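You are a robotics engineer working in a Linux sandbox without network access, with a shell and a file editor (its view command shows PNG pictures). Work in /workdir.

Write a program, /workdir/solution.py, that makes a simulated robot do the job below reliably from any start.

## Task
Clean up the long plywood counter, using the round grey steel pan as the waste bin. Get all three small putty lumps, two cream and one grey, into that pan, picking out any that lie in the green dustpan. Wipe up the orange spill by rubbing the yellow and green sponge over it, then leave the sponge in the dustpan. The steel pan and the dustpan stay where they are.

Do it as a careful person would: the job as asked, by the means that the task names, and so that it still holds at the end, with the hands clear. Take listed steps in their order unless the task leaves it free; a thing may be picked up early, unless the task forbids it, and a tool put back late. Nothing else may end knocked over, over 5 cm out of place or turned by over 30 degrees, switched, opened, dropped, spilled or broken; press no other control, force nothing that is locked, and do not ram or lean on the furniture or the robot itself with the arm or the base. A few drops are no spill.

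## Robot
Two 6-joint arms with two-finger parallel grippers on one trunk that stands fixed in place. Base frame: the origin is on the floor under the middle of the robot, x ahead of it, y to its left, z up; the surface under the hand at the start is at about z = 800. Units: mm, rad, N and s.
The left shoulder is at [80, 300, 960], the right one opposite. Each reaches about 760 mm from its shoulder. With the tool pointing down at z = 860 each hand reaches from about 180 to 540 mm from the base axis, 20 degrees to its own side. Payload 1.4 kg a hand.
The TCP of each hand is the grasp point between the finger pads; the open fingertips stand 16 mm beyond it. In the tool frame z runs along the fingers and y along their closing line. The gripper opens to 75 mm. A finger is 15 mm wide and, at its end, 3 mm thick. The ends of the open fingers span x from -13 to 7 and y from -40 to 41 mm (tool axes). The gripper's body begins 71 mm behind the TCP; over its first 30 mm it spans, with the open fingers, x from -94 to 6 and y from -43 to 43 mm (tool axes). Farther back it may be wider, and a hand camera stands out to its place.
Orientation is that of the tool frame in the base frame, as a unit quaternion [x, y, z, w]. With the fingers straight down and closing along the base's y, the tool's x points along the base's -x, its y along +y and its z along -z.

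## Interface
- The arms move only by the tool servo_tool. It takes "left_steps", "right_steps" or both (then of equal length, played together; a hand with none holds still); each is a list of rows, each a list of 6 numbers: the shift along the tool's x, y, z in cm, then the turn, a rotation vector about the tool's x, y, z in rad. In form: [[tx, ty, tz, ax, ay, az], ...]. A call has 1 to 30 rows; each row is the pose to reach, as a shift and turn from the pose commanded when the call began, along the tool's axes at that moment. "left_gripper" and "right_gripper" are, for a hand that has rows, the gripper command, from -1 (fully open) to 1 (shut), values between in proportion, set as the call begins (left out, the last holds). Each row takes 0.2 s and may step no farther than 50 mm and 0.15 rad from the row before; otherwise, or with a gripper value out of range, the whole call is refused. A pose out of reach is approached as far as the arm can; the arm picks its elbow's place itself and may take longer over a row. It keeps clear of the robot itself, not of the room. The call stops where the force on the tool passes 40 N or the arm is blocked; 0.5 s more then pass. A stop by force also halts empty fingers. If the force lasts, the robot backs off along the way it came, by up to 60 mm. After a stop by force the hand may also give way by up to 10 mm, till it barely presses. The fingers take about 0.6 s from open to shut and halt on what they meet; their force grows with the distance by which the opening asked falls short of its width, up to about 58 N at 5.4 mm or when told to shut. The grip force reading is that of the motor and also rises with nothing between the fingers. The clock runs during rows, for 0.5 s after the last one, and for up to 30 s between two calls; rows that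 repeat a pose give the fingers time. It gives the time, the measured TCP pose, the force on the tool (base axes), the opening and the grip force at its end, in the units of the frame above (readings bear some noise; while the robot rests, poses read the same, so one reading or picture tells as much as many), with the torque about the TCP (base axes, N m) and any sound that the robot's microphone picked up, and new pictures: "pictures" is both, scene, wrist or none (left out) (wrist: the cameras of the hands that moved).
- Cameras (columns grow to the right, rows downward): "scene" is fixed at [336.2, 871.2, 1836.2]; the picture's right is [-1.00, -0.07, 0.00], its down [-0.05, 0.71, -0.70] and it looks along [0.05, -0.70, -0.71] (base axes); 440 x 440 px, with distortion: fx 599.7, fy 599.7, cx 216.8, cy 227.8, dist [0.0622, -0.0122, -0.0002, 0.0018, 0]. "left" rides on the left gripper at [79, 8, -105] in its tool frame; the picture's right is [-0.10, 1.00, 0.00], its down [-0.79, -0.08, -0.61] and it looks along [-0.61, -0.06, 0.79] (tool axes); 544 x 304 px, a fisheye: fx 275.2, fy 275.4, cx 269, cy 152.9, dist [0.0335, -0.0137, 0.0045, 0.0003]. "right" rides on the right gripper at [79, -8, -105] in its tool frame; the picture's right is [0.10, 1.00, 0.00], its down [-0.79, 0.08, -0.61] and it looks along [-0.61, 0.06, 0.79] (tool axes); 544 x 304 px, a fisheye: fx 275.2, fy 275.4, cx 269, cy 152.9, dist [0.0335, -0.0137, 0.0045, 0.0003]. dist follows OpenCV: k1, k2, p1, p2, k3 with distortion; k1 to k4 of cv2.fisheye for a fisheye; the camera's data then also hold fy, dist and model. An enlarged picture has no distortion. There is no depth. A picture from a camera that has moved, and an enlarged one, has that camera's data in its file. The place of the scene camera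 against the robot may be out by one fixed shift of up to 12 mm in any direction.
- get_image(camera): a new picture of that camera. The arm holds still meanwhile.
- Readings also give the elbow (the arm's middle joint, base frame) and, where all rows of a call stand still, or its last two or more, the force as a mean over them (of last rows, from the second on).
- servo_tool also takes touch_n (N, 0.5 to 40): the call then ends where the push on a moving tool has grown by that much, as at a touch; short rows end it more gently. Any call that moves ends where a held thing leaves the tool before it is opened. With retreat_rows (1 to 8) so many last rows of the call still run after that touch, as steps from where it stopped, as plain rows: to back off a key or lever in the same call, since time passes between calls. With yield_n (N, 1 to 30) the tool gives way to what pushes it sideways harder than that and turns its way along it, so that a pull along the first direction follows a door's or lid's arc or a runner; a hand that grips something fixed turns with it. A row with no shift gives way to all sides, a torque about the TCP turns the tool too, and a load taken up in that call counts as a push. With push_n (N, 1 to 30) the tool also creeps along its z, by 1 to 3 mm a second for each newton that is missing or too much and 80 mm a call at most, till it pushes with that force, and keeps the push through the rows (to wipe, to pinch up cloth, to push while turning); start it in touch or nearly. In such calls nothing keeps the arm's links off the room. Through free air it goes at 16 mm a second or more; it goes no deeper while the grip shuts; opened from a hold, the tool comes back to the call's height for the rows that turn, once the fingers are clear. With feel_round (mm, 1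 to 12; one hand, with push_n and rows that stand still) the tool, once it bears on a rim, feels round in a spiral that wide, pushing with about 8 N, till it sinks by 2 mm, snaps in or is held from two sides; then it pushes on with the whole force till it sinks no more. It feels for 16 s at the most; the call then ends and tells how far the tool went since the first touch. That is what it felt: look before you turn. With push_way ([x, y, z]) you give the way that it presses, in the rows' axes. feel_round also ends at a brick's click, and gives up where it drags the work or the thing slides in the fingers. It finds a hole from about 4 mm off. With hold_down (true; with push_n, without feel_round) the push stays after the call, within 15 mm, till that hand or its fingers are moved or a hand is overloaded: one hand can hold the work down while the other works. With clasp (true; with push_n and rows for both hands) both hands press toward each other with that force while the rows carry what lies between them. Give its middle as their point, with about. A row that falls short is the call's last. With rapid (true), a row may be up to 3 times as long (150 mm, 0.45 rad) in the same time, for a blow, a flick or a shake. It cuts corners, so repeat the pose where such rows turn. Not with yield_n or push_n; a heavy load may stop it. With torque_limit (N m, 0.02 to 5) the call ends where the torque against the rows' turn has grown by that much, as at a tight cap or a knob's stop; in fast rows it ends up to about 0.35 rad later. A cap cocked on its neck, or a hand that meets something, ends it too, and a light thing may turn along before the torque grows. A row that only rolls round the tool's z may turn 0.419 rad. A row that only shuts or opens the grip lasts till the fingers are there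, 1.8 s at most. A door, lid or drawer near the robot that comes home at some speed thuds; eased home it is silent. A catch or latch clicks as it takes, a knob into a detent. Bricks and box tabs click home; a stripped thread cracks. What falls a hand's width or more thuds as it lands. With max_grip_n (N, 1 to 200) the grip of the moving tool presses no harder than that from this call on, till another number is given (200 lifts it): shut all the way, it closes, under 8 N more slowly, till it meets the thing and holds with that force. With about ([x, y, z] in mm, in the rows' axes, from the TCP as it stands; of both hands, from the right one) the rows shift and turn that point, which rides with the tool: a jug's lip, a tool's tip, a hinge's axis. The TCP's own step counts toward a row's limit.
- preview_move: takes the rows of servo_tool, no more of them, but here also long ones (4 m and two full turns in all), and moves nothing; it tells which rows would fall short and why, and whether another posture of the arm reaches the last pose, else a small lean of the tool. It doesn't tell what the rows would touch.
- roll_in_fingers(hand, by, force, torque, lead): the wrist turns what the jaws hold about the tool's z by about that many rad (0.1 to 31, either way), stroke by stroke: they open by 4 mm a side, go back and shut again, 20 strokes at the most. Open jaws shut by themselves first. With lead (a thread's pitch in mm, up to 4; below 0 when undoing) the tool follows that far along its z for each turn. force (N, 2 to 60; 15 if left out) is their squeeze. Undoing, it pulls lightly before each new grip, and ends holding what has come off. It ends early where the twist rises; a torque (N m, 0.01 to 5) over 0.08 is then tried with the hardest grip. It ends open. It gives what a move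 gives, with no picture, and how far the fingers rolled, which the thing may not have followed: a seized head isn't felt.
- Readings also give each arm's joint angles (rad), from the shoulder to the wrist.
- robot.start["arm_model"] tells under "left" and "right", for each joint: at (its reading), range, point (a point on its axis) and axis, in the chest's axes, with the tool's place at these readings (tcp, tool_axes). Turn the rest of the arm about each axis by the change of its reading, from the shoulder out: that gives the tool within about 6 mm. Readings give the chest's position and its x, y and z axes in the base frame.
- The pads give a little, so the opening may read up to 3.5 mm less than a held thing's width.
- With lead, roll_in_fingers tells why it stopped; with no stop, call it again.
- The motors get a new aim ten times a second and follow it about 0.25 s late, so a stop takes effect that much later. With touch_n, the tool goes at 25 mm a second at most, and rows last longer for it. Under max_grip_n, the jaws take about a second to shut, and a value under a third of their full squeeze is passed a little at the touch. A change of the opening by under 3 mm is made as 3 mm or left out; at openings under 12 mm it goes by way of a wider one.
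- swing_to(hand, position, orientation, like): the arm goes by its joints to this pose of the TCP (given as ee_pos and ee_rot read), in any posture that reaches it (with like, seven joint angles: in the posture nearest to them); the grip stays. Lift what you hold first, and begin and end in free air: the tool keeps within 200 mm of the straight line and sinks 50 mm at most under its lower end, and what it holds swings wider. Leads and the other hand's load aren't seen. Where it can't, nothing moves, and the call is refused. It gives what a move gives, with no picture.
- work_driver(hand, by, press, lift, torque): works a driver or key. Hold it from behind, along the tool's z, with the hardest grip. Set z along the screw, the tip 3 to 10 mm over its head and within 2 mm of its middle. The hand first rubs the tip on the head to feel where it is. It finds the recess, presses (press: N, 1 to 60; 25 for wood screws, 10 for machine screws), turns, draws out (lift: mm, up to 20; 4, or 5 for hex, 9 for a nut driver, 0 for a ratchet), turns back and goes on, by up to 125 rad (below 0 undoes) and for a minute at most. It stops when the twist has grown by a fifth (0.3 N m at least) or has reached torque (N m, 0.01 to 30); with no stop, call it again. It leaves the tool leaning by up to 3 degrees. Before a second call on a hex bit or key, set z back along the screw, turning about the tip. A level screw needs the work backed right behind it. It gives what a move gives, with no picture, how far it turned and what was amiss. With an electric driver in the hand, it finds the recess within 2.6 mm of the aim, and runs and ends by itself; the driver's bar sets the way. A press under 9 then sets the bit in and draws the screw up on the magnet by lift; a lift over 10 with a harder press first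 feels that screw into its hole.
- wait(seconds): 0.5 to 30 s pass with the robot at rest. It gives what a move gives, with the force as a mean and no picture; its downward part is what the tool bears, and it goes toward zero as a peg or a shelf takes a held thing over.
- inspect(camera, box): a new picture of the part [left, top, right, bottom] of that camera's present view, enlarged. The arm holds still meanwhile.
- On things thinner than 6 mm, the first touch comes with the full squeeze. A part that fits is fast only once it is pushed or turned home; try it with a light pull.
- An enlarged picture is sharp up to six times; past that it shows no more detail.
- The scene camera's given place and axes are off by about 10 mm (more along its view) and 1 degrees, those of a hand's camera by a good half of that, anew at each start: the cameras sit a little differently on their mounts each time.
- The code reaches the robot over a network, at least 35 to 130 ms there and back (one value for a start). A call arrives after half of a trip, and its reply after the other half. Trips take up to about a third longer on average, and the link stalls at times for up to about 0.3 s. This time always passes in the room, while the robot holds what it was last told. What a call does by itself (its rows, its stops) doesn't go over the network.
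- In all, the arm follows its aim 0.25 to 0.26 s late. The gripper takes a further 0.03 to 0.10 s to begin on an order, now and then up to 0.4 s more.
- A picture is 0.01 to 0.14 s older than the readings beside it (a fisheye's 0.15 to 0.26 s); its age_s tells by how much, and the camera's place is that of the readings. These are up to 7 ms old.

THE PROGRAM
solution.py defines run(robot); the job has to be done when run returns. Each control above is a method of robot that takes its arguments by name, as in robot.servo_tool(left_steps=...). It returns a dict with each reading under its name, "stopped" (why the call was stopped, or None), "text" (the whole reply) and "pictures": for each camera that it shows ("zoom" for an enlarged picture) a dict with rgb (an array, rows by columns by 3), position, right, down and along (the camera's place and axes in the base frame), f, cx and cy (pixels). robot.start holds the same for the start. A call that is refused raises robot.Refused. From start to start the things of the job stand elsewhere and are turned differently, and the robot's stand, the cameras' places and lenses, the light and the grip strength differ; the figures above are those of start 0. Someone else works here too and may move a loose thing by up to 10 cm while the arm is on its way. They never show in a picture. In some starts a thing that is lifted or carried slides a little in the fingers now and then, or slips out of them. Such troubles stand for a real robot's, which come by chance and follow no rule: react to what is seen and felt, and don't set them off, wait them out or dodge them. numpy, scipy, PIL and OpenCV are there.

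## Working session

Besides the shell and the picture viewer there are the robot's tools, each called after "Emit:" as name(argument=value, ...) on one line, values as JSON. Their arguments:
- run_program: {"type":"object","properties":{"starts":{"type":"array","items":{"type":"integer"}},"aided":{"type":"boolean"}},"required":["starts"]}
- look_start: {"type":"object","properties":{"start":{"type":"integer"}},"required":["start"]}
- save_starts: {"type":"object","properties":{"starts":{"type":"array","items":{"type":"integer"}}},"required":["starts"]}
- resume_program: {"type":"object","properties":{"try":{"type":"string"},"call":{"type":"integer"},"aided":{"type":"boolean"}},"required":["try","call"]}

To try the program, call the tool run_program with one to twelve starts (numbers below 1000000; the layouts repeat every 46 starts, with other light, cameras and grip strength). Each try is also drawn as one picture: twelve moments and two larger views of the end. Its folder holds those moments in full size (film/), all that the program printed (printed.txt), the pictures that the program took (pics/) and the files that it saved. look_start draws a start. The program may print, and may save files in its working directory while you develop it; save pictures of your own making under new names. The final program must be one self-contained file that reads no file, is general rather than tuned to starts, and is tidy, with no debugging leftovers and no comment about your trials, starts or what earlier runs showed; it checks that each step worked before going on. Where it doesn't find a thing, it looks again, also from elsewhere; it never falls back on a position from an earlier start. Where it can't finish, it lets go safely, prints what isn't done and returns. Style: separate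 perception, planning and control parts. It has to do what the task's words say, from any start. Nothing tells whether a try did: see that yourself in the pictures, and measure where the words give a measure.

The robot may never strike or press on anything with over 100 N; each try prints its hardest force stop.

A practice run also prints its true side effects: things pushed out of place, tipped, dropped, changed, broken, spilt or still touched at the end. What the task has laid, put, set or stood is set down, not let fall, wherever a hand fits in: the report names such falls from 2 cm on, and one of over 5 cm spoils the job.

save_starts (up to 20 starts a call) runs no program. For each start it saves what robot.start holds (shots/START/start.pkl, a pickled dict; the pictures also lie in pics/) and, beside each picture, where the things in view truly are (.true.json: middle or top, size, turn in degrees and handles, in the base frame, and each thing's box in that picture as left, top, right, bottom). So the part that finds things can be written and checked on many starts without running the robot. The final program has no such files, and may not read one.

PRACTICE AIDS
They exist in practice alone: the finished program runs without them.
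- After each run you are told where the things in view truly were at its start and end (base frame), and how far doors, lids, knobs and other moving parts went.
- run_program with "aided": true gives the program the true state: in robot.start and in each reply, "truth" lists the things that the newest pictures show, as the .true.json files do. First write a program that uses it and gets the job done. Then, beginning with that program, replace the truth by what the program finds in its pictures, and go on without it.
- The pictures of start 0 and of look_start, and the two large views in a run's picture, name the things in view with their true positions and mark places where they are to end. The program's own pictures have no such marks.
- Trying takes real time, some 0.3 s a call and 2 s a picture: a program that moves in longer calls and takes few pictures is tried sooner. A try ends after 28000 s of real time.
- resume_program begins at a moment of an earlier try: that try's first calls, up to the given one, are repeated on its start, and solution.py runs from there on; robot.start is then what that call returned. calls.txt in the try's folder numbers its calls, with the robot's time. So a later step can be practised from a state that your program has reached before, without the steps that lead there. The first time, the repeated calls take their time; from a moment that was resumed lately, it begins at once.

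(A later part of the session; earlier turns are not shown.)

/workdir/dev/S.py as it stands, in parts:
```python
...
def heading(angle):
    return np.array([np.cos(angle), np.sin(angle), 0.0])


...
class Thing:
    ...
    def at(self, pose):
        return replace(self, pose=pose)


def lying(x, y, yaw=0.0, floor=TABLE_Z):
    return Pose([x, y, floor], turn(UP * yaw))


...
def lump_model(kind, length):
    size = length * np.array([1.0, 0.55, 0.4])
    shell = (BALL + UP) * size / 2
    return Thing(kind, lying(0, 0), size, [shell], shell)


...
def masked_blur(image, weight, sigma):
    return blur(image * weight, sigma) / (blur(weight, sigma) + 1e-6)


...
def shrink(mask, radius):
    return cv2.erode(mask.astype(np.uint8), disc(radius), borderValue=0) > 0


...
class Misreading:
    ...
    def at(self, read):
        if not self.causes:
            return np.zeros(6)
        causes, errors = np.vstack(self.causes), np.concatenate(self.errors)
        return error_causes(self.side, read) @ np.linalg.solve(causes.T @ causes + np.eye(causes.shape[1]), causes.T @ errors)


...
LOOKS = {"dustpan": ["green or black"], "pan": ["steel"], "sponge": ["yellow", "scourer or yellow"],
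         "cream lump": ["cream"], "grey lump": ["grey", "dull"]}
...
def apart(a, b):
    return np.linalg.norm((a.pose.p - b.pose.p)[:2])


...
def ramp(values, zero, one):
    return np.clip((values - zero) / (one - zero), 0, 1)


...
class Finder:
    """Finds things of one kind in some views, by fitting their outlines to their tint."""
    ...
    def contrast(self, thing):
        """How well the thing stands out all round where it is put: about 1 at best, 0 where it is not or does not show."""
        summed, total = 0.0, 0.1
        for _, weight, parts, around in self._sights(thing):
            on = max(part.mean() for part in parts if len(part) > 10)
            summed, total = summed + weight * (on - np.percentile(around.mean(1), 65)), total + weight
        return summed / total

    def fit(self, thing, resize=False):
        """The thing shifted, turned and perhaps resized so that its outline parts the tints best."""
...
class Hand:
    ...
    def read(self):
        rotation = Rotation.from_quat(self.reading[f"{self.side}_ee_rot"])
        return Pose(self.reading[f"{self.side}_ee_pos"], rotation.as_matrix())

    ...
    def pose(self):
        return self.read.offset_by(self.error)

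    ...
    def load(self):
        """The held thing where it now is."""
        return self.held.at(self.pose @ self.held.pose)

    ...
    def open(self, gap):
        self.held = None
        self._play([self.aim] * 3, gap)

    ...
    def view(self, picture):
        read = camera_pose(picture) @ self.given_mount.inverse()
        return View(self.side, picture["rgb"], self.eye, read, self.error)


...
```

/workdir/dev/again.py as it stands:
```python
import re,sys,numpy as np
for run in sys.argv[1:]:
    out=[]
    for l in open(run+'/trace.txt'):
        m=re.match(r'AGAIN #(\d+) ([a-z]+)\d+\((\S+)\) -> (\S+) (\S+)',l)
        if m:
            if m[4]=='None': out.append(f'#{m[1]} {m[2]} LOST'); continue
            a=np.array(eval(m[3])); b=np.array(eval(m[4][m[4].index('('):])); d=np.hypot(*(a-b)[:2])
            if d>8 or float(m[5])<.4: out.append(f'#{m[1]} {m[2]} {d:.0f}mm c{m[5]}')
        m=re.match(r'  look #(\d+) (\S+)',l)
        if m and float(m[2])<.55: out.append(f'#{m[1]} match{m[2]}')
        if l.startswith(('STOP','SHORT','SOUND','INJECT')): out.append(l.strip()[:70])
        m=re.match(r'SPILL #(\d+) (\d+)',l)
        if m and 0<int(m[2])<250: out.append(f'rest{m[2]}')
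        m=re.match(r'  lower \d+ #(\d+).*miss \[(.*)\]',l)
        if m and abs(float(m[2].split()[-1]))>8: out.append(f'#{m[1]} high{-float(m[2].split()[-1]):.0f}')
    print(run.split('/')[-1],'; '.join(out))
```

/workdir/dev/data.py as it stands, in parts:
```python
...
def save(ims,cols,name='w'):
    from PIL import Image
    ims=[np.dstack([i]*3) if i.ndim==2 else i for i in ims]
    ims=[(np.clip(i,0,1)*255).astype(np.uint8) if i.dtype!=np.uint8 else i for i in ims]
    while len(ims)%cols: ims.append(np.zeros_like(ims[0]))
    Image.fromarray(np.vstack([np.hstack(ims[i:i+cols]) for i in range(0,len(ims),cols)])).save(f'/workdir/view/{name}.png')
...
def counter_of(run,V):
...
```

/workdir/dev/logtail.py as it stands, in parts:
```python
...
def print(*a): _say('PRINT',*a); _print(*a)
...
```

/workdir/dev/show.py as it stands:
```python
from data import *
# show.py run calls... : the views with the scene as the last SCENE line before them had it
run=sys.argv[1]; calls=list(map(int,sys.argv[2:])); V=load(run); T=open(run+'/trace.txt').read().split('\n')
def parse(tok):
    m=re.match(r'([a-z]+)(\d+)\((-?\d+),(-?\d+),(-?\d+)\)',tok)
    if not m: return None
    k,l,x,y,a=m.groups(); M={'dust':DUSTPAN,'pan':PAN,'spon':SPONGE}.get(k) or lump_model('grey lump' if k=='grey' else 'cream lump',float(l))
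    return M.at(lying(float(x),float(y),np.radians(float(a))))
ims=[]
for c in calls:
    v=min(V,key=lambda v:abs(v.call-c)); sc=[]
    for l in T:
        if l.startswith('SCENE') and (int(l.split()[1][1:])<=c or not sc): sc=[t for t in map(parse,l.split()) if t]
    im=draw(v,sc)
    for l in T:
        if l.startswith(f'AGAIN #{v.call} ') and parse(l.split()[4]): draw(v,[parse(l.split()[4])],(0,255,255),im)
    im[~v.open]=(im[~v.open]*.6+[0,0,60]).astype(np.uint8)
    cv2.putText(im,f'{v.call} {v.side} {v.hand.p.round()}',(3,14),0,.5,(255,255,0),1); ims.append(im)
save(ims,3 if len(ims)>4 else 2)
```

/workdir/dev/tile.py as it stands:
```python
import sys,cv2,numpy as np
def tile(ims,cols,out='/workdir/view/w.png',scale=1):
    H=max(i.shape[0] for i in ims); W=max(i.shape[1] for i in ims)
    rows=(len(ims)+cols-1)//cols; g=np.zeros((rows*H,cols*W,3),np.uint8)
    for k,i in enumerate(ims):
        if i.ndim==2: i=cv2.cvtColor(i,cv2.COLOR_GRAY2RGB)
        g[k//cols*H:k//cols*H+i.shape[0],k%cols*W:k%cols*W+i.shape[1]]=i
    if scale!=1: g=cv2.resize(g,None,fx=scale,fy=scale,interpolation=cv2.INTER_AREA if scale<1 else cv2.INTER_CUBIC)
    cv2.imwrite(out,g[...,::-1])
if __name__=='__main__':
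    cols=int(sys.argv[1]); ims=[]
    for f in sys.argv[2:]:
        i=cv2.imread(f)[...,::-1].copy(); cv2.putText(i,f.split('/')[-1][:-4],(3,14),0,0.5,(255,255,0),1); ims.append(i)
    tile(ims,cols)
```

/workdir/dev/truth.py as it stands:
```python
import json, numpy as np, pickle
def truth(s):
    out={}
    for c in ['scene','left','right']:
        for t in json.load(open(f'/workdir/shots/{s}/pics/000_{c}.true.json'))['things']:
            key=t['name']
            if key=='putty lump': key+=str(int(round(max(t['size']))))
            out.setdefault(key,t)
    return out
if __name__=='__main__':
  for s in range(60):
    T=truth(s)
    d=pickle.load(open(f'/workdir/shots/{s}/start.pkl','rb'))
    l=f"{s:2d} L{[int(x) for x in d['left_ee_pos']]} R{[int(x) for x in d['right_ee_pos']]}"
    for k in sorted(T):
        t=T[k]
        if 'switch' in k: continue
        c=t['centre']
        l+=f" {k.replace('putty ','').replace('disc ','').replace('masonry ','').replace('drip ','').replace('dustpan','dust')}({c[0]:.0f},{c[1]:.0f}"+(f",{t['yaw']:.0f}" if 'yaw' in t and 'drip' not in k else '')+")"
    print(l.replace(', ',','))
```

```bash
cd /workdir; grep -E "SCENE|SEARCH|AGAIN|PRINT" runs/019_start163/trace.txt | head -60; cd dev; python3 show.py ../runs/019_start163 77 81 157 161
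```

```text
  SEARCH 14 0.88 dust219(551,-222,0) 0.09 dust219(762,74,-73)
  SEARCH 14 0.91 pan138(669,28,0) 0.25 pan138(480,498,0) 0.07 pan138(394,251,0)
  SEARCH 14 0.88 spon90(392,-12,89) 0.14 spon90(434,-220,17) 0.10 spon90(562,-284,3)
  SEARCH 14 0.33 spon90(392,-11,-109) 0.23 spon90(422,-224,-8) 0.12 spon90(511,-135,-10)
  SEARCH 14 0.97 crea66(550,-223,90) 0.52 crea48(431,236,119) 0.16 crea47(464,404,66) 0.13 crea58(382,-464,41)
  SEARCH 14 0.62 grey36(466,364,-148) 0.28 grey36(440,176,97) 0.22 grey36(440,-300,11) 0.21 grey36(672,-140,-88)
SCENE #44 dust219(551,-222,0) pan138(669,28,0) spon90(392,-12,89) crea66(550,-223,90) crea48(431,236,119) grey36(466,364,-148) binned 0 spill 327 clutter 5900 []
  SEARCH 1 0.62 grey36(464,360,35) 0.22 grey36(443,284,92)
AGAIN #47 grey36(466,364,-148) -> grey36(465,362,-145) 0.61
  SEARCH 1 0.66 grey36(465,361,33) 0.15 grey36(438,285,96)
AGAIN #50 grey36(465,362,-145) -> grey36(465,362,-145) 0.66
AGAIN #60 pan138(669,28,0) -> pan138(668,29,0) 0.84
  SEARCH 1 0.28 crea48(432,237,127) 0.12 crea48(468,184,-23)
AGAIN #77 crea48(431,236,119) -> crea48(432,236,126) 0.29
  SEARCH 1 0.06 crea48(416,228,-15) 0.04 crea48(375,165,24)
AGAIN #81 crea48(432,236,126) -> None None
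PRINT Setback: the cream lump does not show where it was
  SEARCH 12 0.88 dust219(550,-222,-1) 0.09 dust219(762,88,-73)
  SEARCH 12 0.90 pan138(669,28,0) 0.10 pan138(406,255,0)
  SEARCH 12 0.83 spon90(393,-12,90) 0.14 spon90(438,-230,-178) 0.09 spon90(563,-285,5)
  SEARCH 12 0.28 spon90(382,-11,87) 0.22 spon90(422,-226,-3) 0.11 spon90(510,-139,168)
  SEARCH 12 0.97 crea66(550,-223,90) 0.52 crea48(430,237,116) 0.15 crea40(772,368,-43) 0.13 crea50(461,394,-101)
  SEARCH 12 0.27 grey36(448,234,92) 0.26 grey36(440,177,-78) 0.23 grey36(672,-138,90) 0.21 grey36(668,-240,90)
SCENE #121 dust219(550,-222,-1) pan138(669,28,0) spon90(393,-12,90) crea66(550,-223,90) crea48(430,237,116) binned 1 spill 395 clutter 5978 []
AGAIN #124 crea66(550,-223,90) -> crea66(548,-222,92) 0.75
  SEARCH 1 0.59 crea66(548,-222,87)
AGAIN #127 crea66(548,-222,92) -> crea66(548,-222,87) 0.59
  SEARCH 1 0.63 pan138(670,28,0)
AGAIN #141 pan138(669,28,0) -> pan138(670,29,0) 0.61
  SEARCH 1 0.33 crea48(432,238,125) 0.06 crea48(396,222,149)
AGAIN #157 crea48(430,237,116) -> crea48(432,238,124) 0.34
  SEARCH 1 0.07 crea48(368,156,77) 0.06 crea48(416,228,162)
AGAIN #161 crea48(432,238,124) -> None None
PRINT Setback: the cream lump does not show where it was
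  SEARCH 12 0.92 dust219(552,-221,-1) 0.09 dust219(762,82,-71)
  SEARCH 12 0.87 pan138(670,28,0) 0.09 pan138(404,254,0)
  SEARCH 12 0.85 spon90(392,-12,89) 0.14 spon90(440,-228,1) 0.11 spon90(564,-280,4)
  SEARCH 12 0.30 spon90(380,-12,90) 0.22 spon90(424,-228,0) 0.11 spon90(511,-139,166)
  SEARCH 12 0.50 crea48(430,236,119) 0.13 crea54(461,392,-99) 0.13 crea58(380,-464,47) 0.09 crea80(856,208,-87)
  SEARCH 12 0.28 grey36(440,176,-77) 0.22 grey36(672,-148,90) 0.18 grey36(668,-324,79) 0.15 grey36(812,-410,86)
SCENE #201 dust219(552,-221,-1) pan138(670,28,0) spon90(392,-12,89) binned 2 spill 397 clutter 6024 ['cream lump']
  SEARCH 24 0.93 dust219(552,-221,-1)
  SEARCH 24 0.90 pan138(669,28,0)
  SEARCH 24 0.89 spon90(393,-12,90) 0.14 spon90(442,-232,0) 0.10 spon90(564,-278,4)
  SEARCH 24 0.44 spon90(381,-12,90) 0.20 spon90(424,-228,0) 0.12 spon90(515,-131,-9)
  SEARCH 24 0.57 crea48(430,236,116) 0.14 crea40(844,460,107) 0.13 crea56(381,-462,-138) 0.12 crea50(460,390,-103)
  SEARCH 24 0.28 grey36(440,174,105) 0.23 grey36(670,-313,80) 0.21 grey36(674,-134,-88) 0.20 grey36(390,336,15)
SCENE #239 dust219(552,-221,-1) pan138(669,28,0) spon90(393,-12,90) binned 2 spill 395 clutter 6005 ['cream lump']
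  SEARCH 12 0.92 dust219(552,-222,-1) 0.09 dust219(764,84,-73)
  SEARCH 12 0.86 pan138(670,28,0) 0.10 pan138(404,254,0)
  SEARCH 12 0.83 spon90(393,-12,89) 0.14 spon90(438,-228,5) 0.09 spon90(565,-280,5)
  SEARCH 12 0.30 spon90(381,-11,89) 0.22 spon90(424,-228,-5) 0.12 spon90(511,-139,159)
  SEARCH 12 0.53 crea48(431,236,117) 0.14 crea40(770,366,-48) 0.14 crea58(380,-464,46) 0.13 crea52(460,393,78)
  SEARCH 12 0.26 grey36(440,177,102) 0.23 grey36(673,-134,95) 0.22 grey36(670,-248,96) 0.18 grey36(390,336,17)
SCENE #277 dust219(552,-222,-1) pan138(670,28,0) spon90(393,-12,89) binned 2 spill 397 clutter 6044 ['cream lump']
  SEARCH 24 0.93 dust219(552,-222,-1)
  SEARCH 24 0.90 pan138(670,28,0)
  SEARCH 24 0.88 spon90(393,-12,89) 0.14 spon90(442,-232,0) 0.09 spon90(564,-279,3)
  SEARCH 24 0.44 spon90(380,-11,90) 0.20 spon90(425,-227,177)
  SEARCH 24 0.59 crea48(430,236,-64) 0.14 crea40(845,461,100) 0.13 crea58(380,-464,47) 0.11 crea46(461,392,79)
```

View /workdir/view/w.png

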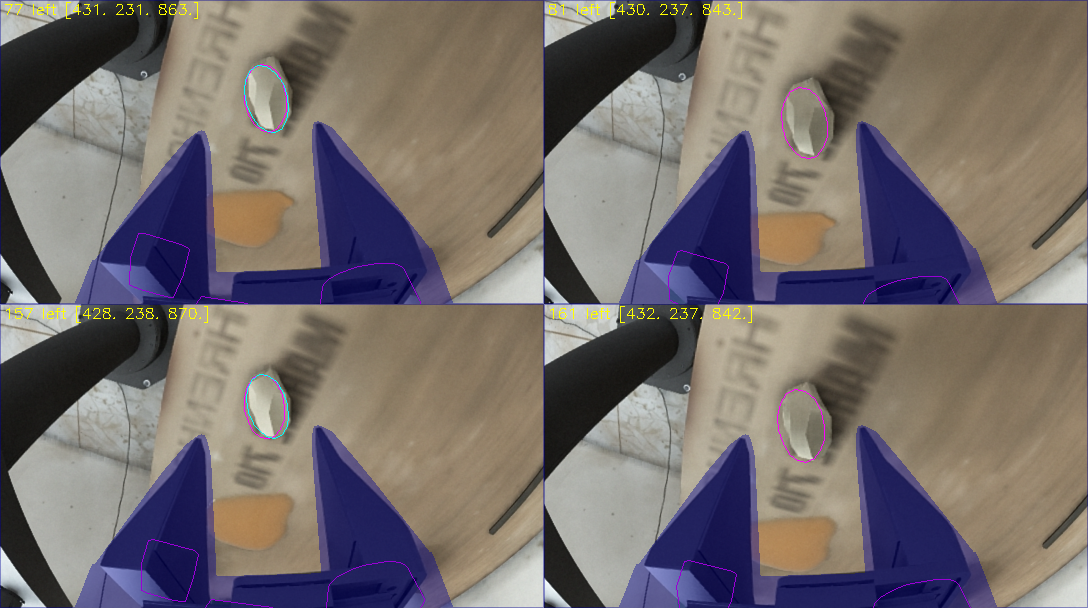

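```bash
cd /workdir/dev; cat lib.py par.sh; ls ../runs | awk -F_ '{print $1}' | uniq -c; cat /tmp/R; ls ../runs/012_start*/ | head -30
```

```text
import sys,pickle,glob,time,re; sys.path.insert(0,'/workdir/dev')
import numpy as np
np.set_printoptions(precision=1,suppress=True,linewidth=220)
src=''.join(open(f).read() for f in sorted(glob.glob('/workdir/src/*.py')))
open('/workdir/dev/S.py','w').write(src)
from S import *
from tile import tile
from truth import truth
def start_of(run): return int(run.rstrip('/').split('start')[-1])
def raw_views(run,upto=99):
    L=pickle.load(open(run+'/log.pkl','rb')); d=L[0][2]; V=[]
    for h in SIDES:
        p=d['pictures'][h]; lens=Lens(p); given=Pose(d[h+'_ee_pos'],Rotation.from_quat(d[h+'_ee_rot']).as_matrix()).inverse()@camera_pose(p)
        pics=[]
        for n,k,r in L:
            if h+'_finger_gap' in r: gap=r[h+'_finger_gap']
            if h in r.get('pictures',{}): pics.append((r['pictures'][h],gap))
        pics=pics[:upto]
        m=calibrate_mount(lens,given,[p for p,g in pics[:2]])
        if m is None: print('MOUNT FAIL',run,h); m=given
        for p,g in pics:
            v=View(h,p['rgb'],lens,m,camera_pose(p)@given.inverse(),np.zeros(6),g); v.pic=p; V.append(v)
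    return V
SURVEYS=sorted(glob.glob('/workdir/runs/00[78]_start*'),key=start_of)
#!/bin/bash
# par.sh script runs...
s=$1; shift; n=$(( ($#+1)/2 )); python3 -c "import lib"
python3 $s "${@:1:$n}" > /tmp/a.txt 2>&1 & sleep 1; python3 $s "${@:$((n+1))}" > /tmp/b.txt 2>&1; wait; cat /tmp/a.txt /tmp/b.txt
      1 004
      1 005
      1 006
      2 007
     12 008
      1 009
      2 010
      4 011
      1 012
      8 013
      8 014
      2 015
      6 016
      1 017
      5 018
      5 019
../runs/013_start0 ../runs/013_start12 ../runs/013_start3 ../runs/013_start28 ../runs/013_start34 ../runs/013_start32 ../runs/014_start1 ../runs/014_start15 ../runs/014_start19 ../runs/014_start2 ../runs/014_start22 ../runs/014_start39 ../runs/014_start7 ../runs/014_start9
calls.txt
film
film.png
log.pkl
pics
printed.txt
solution.py
trace.txt
views.pkl
```

```bash
cd /workdir/dev; cat > t_hover.py <<'E'
from data import *
import S
def parse(tok):
    m=re.match(r'([a-z]+)(\d+)\((-?\d+),(-?\d+),(-?\d+)\)',tok)
    k,l,x,y,a=m.groups(); M=lump_model('grey lump' if k=='grey' else 'cream lump',float(l))
    return M.at(lying(float(x),float(y),np.radians(float(a))))
old=S.tint
def tint2(view,name):
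    if name!='putty': return old(view,name)
    light,warm,green=view.light,view.warm,view.green
    plain=ramp(abs(green),0.16,0.08); putty=shrink(plain>.5,2)*ramp(light,-.85,-.6)
    return (putty*np.clip(-warm/.14,-.5,1.2)).astype(np.float32)
S.tint=tint2
ALT={'cream lump':[['cream'],['putty'],['cream','putty']],'grey lump':[['grey','dull'],['putty'],['putty','dull']]}
g=np.random.default_rng(0)
for run in sys.argv[1:]:
    V=load(run); C=counter_of(run,V); byc={v.call:v for v in V}
    for l in open(run+'/trace.txt'):
        m=re.match(r'AGAIN #(\d+) ((?:crea|grey)\S+) -> (\S+)',l)
        if not m: continue
        v=byc[int(m[1])]; t=parse(m[3] if m[3]!='None' else m[2]); out=[]
        offs=[t.at(lying(*(t.pose.p+heading(a)*65)[:2],t.yaw)) for a in g.uniform(0,6.3,3)]
        for looks in ALT[t.kind]:
            S.LOOKS[t.kind]=looks; F=Finder(t.kind,[v],C,[]); f=F.fit(t)
            fa=max([F.contrast(q) for q in map(F.fit,offs) if apart(q,t)>35]+[0])
            out.append(f'{F.contrast(f):.2f} d{apart(f,t):.0f} f{fa:.2f}')
        print(run[8:],m[1],t.kind[:4],f'{t.size[0]:.0f}',' | '.join(out),flush=True)
E
time ./par.sh t_hover.py $(ls -d ../runs/01[4-9]_start*) > /tmp/hover.txt; grep -c . /tmp/hover.txt; python3 - <<'E'
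import re,numpy as np
R={}
for l in open('/tmp/hover.txt'):
    p=l.split()
    if len(p)<10: print(l); continue
    k=p[2]+('big' if int(p[3])>58 else ''); R.setdefault(k,[]).append([float(x) for x in re.findall(r'(-?\d\.\d\d) d(\d+) f(-?\d\.\d\d)',l) for x in x]+[p[0]+'#'+p[1]])
for k,r in R.items():
    a=np.array([x[:-1] for x in r])
    print(k,len(a))
    for i in range(3):
        print('  alt',i,'contrast low',np.sort(a[:,3*i])[:8],'med',np.median(a[:,3*i]),'dist hi',np.sort(a[:,3*i+1])[-5:],'false hi',np.sort(a[:,3*i+2])[-6:], r[a[:,3*i].argmin()][-1])
E
```

```text
60
Traceback (most recent call last):

  File "/workdir/dev/t_hover.py", line 17, in <module>

    V=load(run); C=counter_of(run,V); byc={v.call:v for v in V}

  File "/workdir/dev/data.py", line 5, in load

    L=pickle.load(open(run+'/log.pkl','rb')); W=pickle.load(open(run+'/views.pkl','rb'))

                  ~~~~^^^^^^^^^^^^^^^^^^^^^

FileNotFoundError: [Errno 2] No such file or directory: '../runs/017_start104/log.pkl'

grey 16
  alt 0 contrast low [0.35 0.39 0.39 0.46 0.49 0.54 0.61 0.63] med 0.635 dist hi [3. 3. 4. 4. 5.] false hi [0.15 0.2  0.21 0.29 0.37 0.5 ] 015_start101#47
  alt 1 contrast low [0.06 0.13 0.26 0.27 0.33 0.35 0.44 0.45] med 0.47 dist hi [ 4.  4.  5.  5. 22.] false hi [0.19 0.2  0.32 0.42 0.55 0.76] 016_start97#52
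  alt 2 contrast low [0.3  0.3  0.36 0.41 0.42 0.47 0.58 0.58] med 0.58 dist hi [2. 3. 3. 4. 4.] false hi [0.16 0.17 0.19 0.3  0.42 0.59] 015_start101#47
crea 16
  alt 0 contrast low [0.41 0.46 0.47 0.61 0.64 0.66 0.8  0.81] med 0.81 dist hi [1. 1. 1. 1. 1.] false hi [0.05 0.06 0.06 0.08 0.13 0.16] 016_start135#80
  alt 1 contrast low [0.63 0.65 0.68 0.76 0.78 0.87 0.88 0.99] med 1.0 dist hi [1. 2. 2. 3. 5.] false hi [0.1  0.1  0.12 0.13 0.14 0.18] 016_start121#81
  alt 2 contrast low [0.55 0.57 0.57 0.64 0.7  0.83 0.84 0.86] med 0.89 dist hi [1. 1. 2. 2. 4.] false hi [0.05 0.07 0.07 0.08 0.11 0.16] 016_start121#81
creabig 21
  alt 0 contrast low [0.32 0.38 0.48 0.53 0.63 0.69 0.7  0.72] med 0.79 dist hi [2. 3. 3. 3. 4.] false hi [0.   0.   0.   0.   0.02 0.05] 016_start135#119
  alt 1 contrast low [0.67 0.7  0.76 0.85 0.88 0.88 0.88 0.94] med 0.96 dist hi [4. 4. 4. 4. 5.] false hi [0.04 0.05 0.06 0.07 0.07 0.09] 015_start102#203
  alt 2 contrast low [0.5  0.56 0.62 0.67 0.73 0.78 0.78 0.78] med 0.88 dist hi [3. 3. 4. 4. 4.] false hi [0.03 0.04 0.04 0.05 0.05 0.34] 016_start135#119
real	0m25.171s
user	0m29.885s
sys	0m1.387s
```

```bash
cd /workdir/dev; cat > /tmp/sumh.py <<'E'
import re,numpy as np
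R={}
for l in open('/tmp/hover.txt'):
    p=l.split()
    if len(p)<10: print(l); continue
    k=p[2]+('big' if int(p[3])>58 else ''); R.setdefault(k,[]).append([float(x) for x in re.findall(r'(-?\d\.\d\d) d(\d+) f(-?\d\.\d\d)',l) for x in x]+[p[0]+'#'+p[1]])
for k,r in R.items():
    a=np.array([x[:-1] for x in r])
    print(k,len(a))
    for i in range(a.shape[1]//3):
        print('  alt',i,'low',np.sort(a[:,3*i])[:7],'med',np.median(a[:,3*i]),'dist',np.sort(a[:,3*i+1])[-4:],'false',np.sort(a[:,3*i+2])[-5:], r[a[:,3*i].argmin()][-1])
E
./par.sh t_hover.py $(ls -d ../runs/01[45689]_start*) > /tmp/hover.txt; python3 /tmp/sumh.py; python3 again.py ../runs/019_start16[0124]; grep -E "SEARCH 1 |AGAIN|PRINT" ../runs/019_start161/trace.txt | head -12
```

```text
grey 42
  alt 0 low [0.04 0.32 0.34 0.35 0.35 0.37 0.39] med 0.59 dist [ 4.  4.  5. 35.] false [0.31 0.37 0.42 0.43 1.14] 019_start161#50
  alt 1 low [0.06 0.06 0.07 0.13 0.16 0.23 0.24] med 0.39 dist [ 8. 22. 26. 84.] false [0.32 0.48 0.51 0.87 0.95] 016_start97#52
  alt 2 low [0.05 0.3  0.3  0.31 0.32 0.32 0.33] med 0.54 dist [ 3.  4.  4. 30.] false [0.25 0.25 0.27 0.51 1.14] 019_start161#50
crea 42
  alt 0 low [0.05 0.06 0.29 0.35 0.41 0.43 0.46] med 0.765 dist [ 1.  1. 17. 20.] false [0.1  0.11 0.11 0.13 0.22] 019_start163#161
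  alt 1 low [0.2  0.22 0.29 0.3  0.53 0.58 0.62] med 0.865 dist [2. 3. 4. 5.] false [0.16 0.17 0.17 0.25 0.3 ] 019_start163#161
  alt 2 low [0.17 0.19 0.28 0.32 0.55 0.56 0.57] med 0.825 dist [2. 2. 2. 4.] false [0.1  0.11 0.11 0.16 0.21] 019_start163#161
creabig 55
  alt 0 low [0.32 0.32 0.38 0.43 0.47 0.48 0.5 ] med 0.77 dist [4. 4. 4. 5.] false [0.03 0.03 0.04 0.05 0.06] 016_start135#119
  alt 1 low [0.26 0.3  0.58 0.67 0.7  0.71 0.73] med 0.94 dist [6. 6. 7. 7.] false [0.12 0.13 0.15 0.17 0.24] 019_start161#211
  alt 2 low [0.43 0.45 0.48 0.5  0.51 0.56 0.57] med 0.84 dist [4. 4. 5. 6.] false [0.11 0.14 0.15 0.19 0.34] 019_start161#211
019_start160 INJECT slip grey lump [607.8, -55.5, 919.7]; STOP 60 the held thing left the tool; #123 match0.22; INJECT slip sponge [472.0, 18.2, 895.5]; STOP 231 the held thing left the tool; INJECT slip sponge [469.4, -243.3, 916.2]; STOP 289 the held thing left the tool; #332 spon 18mm c0.75; #375 spon 10mm c0.64; #379 spon 26mm c0.71; #422 spon 8mm c0.60; #431 high28; #436 dust 10mm c0.83; #447 high17
019_start161 #47 grey 128mm c0.80; #50 grey LOST; #94 grey 2mm c0.35; INJECT slip cream lump [513.1, -115.8, 900.4]; STOP 160 the held thing left the tool; #205 crea 8mm c0.72; INJECT slip cream lump [517.2, -95.2, 857.2]; STOP 223 the held thing left the tool; INJECT slip cream lump [523.7, -92.3, 904.4]; STOP 283 the held thing left the tool
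019_start162 INJECT slip cream lump [559.2, 45.4, 898.7]; STOP 94 the held thing left the tool; #161 high8
019_start164 #98 match0.19; #136 high11; INJECT slip sponge [348.8, -52.5, 861.1]; STOP 194 the held thing left the tool; INJECT slip sponge [309.7, -93.3, 868.6]; STOP 258 the held thing left the tool; INJECT slip sponge [455.2, -320.5, 895.1]; STOP 320 the held thing left the tool
  SEARCH 1 0.80 grey36(389,350,84) 0.37 grey36(344,232,26)
AGAIN #47 grey36(345,230,23) -> grey36(389,350,84) 0.80
AGAIN #50 grey36(389,350,84) -> None None
PRINT Setback: the grey lump does not show where it was
  SEARCH 1 0.36 grey36(340,286,6) 0.35 grey36(344,231,-147)
AGAIN #94 grey36(345,230,33) -> grey36(343,230,33) 0.35
  SEARCH 1 0.40 grey36(343,230,30)
AGAIN #97 grey36(343,230,33) -> grey36(343,230,27) 0.40
AGAIN #104 pan138(596,56,0) -> pan138(596,56,0) 0.83
AGAIN #120 crea48(455,180,169) -> crea48(455,180,171) 0.76
AGAIN #124 crea48(455,180,171) -> crea48(454,180,166) 0.70
AGAIN #132 pan138(596,56,0) -> pan138(596,56,0) 0.88
```

```bash
cd /workdir/dev; cat > t_h2.py <<'E'
from data import *
ims=[]
for run,c in [('019_start163',81),('019_start163',77),('019_start161',47),('019_start161',94),('016_start97',52)]:
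    V=load('../runs/'+run); v=[v for v in V if v.call==c][0]
    ims+=[v.rgb,np.clip(.5-v.warm/.6,0,1),np.clip(.5+v.green/.15,0,1)]
save(ims,3)
E
python3 t_h2.py
```

```text
(no output)
```

View /workdir/view/w.png

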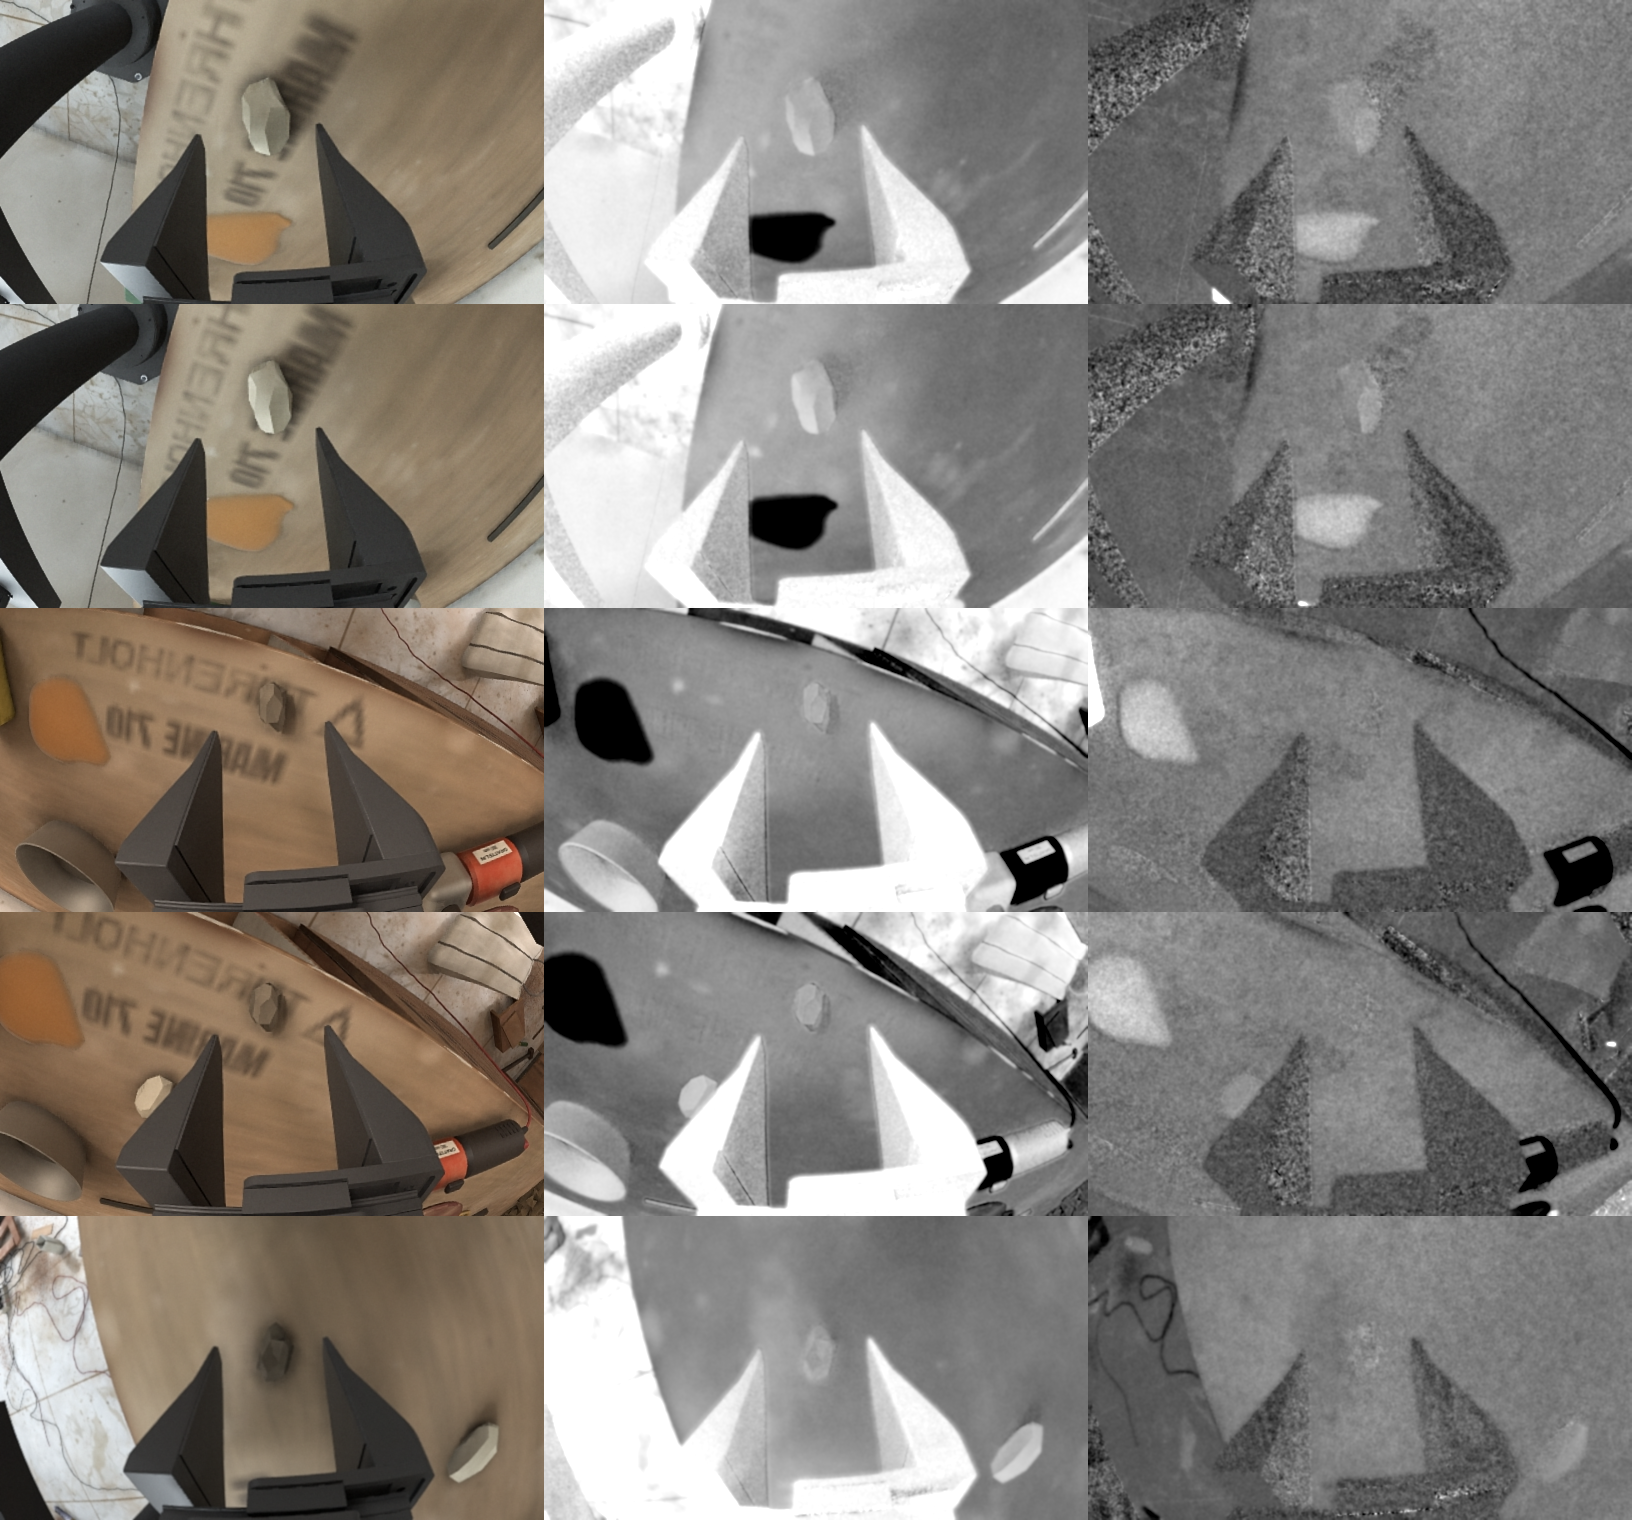

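```bash
cd /workdir/dev; python3 - <<'E'
s=open('t_hover.py').read()
s=s.replace("""    if name!='putty': return old(view,name)""","""    if name not in('putty','p2','p3'): return old(view,name)""")
s=s.replace("""    return (putty*np.clip(-warm/.14,-.5,1.2)).astype(np.float32)""","""    if name=='p2': return (putty*np.clip((masked_blur(warm,view.wood,20)-warm)/.1,-.5,1.2)).astype(np.float32)
    if name=='p3': return (putty*np.clip((masked_blur(warm,view.wood,20)-warm)/.14,-.5,1.2)).astype(np.float32)
    return (putty*np.clip(-warm/.12,-.5,2.)).astype(np.float32)""")
s=s.replace("""[['cream'],['putty'],['cream','putty']]""","""[['putty'],['p2'],['p3'],['cream','p2']]""").replace("""[['grey','dull'],['putty'],['putty','dull']]""","""[['grey','dull'],['p2'],['p2','dull'],['putty','dull']]""")
open('t_hover.py','w').write(s)
E
./par.sh t_hover.py $(ls -d ../runs/01[45689]_start*) > /tmp/hover.txt; python3 /tmp/sumh.py; cat t_scene.py
```

```text
grey 42
  alt 0 low [0.04 0.32 0.34 0.35 0.35 0.37 0.39] med 0.59 dist [ 4.  4.  5. 35.] false [0.31 0.37 0.42 0.43 1.14] 019_start161#50
  alt 1 low [0.1  0.12 0.24 0.28 0.31 0.31 0.32] med 0.525 dist [ 5.  5.  6. 24.] false [0.23 0.32 0.32 0.84 0.89] 019_start161#50
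  alt 2 low [0.03 0.35 0.36 0.36 0.36 0.37 0.37] med 0.585 dist [ 4.  4.  6. 27.] false [0.19 0.26 0.28 0.48 1.11] 019_start161#50
  alt 3 low [0.05 0.31 0.32 0.32 0.33 0.34 0.36] med 0.57 dist [ 4.  4.  5. 30.] false [0.28 0.29 0.33 0.57 1.36] 019_start161#50
crea 42
  alt 0 low [0.25 0.27 0.43 0.47 0.75 0.75 0.8 ] med 1.17 dist [2. 2. 3. 5.] false [0.28 0.35 0.39 0.45 0.55] 019_start163#161
  alt 1 low [0.34 0.36 0.57 0.65 0.84 0.85 0.87] med 1.03 dist [3. 3. 4. 5.] false [0.18 0.28 0.44 0.59 0.63] 019_start163#161
  alt 2 low [0.25 0.25 0.41 0.47 0.61 0.62 0.62] med 0.955 dist [3. 3. 4. 5.] false [0.13 0.28 0.39 0.51 0.55] 019_start163#81
  alt 3 low [0.24 0.26 0.44 0.5  0.62 0.66 0.7 ] med 0.875 dist [2. 2. 3. 5.] false [0.12 0.13 0.24 0.31 0.41] 019_start163#161
creabig 55
  alt 0 low [0.52 0.59 0.63 0.68 0.81 0.83 0.85] med 1.3 dist [4. 5. 5. 6.] false [0.15 0.15 0.17 0.2  0.29] 019_start161#214
  alt 1 low [0.08 0.16 0.19 0.19 0.27 0.29 0.31] med 0.54 dist [6. 6. 7. 7.] false [0.1  0.11 0.18 0.22 0.24] 018_start153#122
  alt 2 low [0.05 0.11 0.13 0.14 0.2  0.2  0.22] med 0.39 dist [6. 6. 7. 7.] false [0.09 0.11 0.11 0.15 0.18] 018_start153#122
  alt 3 low [0.19 0.24 0.28 0.31 0.38 0.4  0.42] med 0.66 dist [4. 4. 4. 6.] false [0.12 0.13 0.25 0.3  0.32] 018_start153#122
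from data import *
import S
LOG={}; s0=Finder.search
def s1(s,t,*a,**k):
    r=s0(s,t,*a,**k); LOG[t.kind]=r; return r
Finder.search=s1
def show(t,T):
    d=t.pose.p-T.pose.p; dy=np.degrees((t.yaw-T.yaw+np.pi/2)%np.pi-np.pi/2)
    return f"({d[0]:.0f},{d[1]:.0f},{0 if t.kind=='pan' else dy:.0f})"
def report(sc,V,kinds):
    T={k:true_thing(V[-1].truth,k) for k in KEYS}; off=T['dustpan'].pose.p-[500,-270,800]; line=''
    for kind,R in LOG.items():
        if kind[0] not in kinds: continue
        line+=f' |{kind[0]}'; n=0
        for c,r in R:
            t=min([t for t in T.values() if t.kind==kind],key=lambda t:np.linalg.norm(t.pose.p-r.pose.p))
            ok=np.linalg.norm(t.pose.p-r.pose.p)<25
            n+=not ok
            if ok or n==1: line+=f' {c:.2f}'+(show(r,t) if ok else f'[{r.pose.p[0]-off[0]:.0f},{r.pose.p[1]-off[1]:.0f}]'*int(c>.25 and kind[0] in 'cg'))
    return line.replace('0.','.')+f' {len(sc.spill)}'
if __name__=='__main__':
  for run in sys.argv[1:]:
    V=load(run); sc=Scene(counter_of(run,V)); sc.update(V[:14]); line=report(sc,V[:14],'cg'); u=sc.unseen()
    i=next(i for i,v in enumerate(V) if v.held and v.held[0]=='sponge')-2
    sc.binned=sc.lumps; sc.update(V[i-12:i]); print(f'{start_of(run):3d}',line,u,'||',report(sc,V[i-12:i],'pcg'),len(sc.lumps),flush=True)
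```

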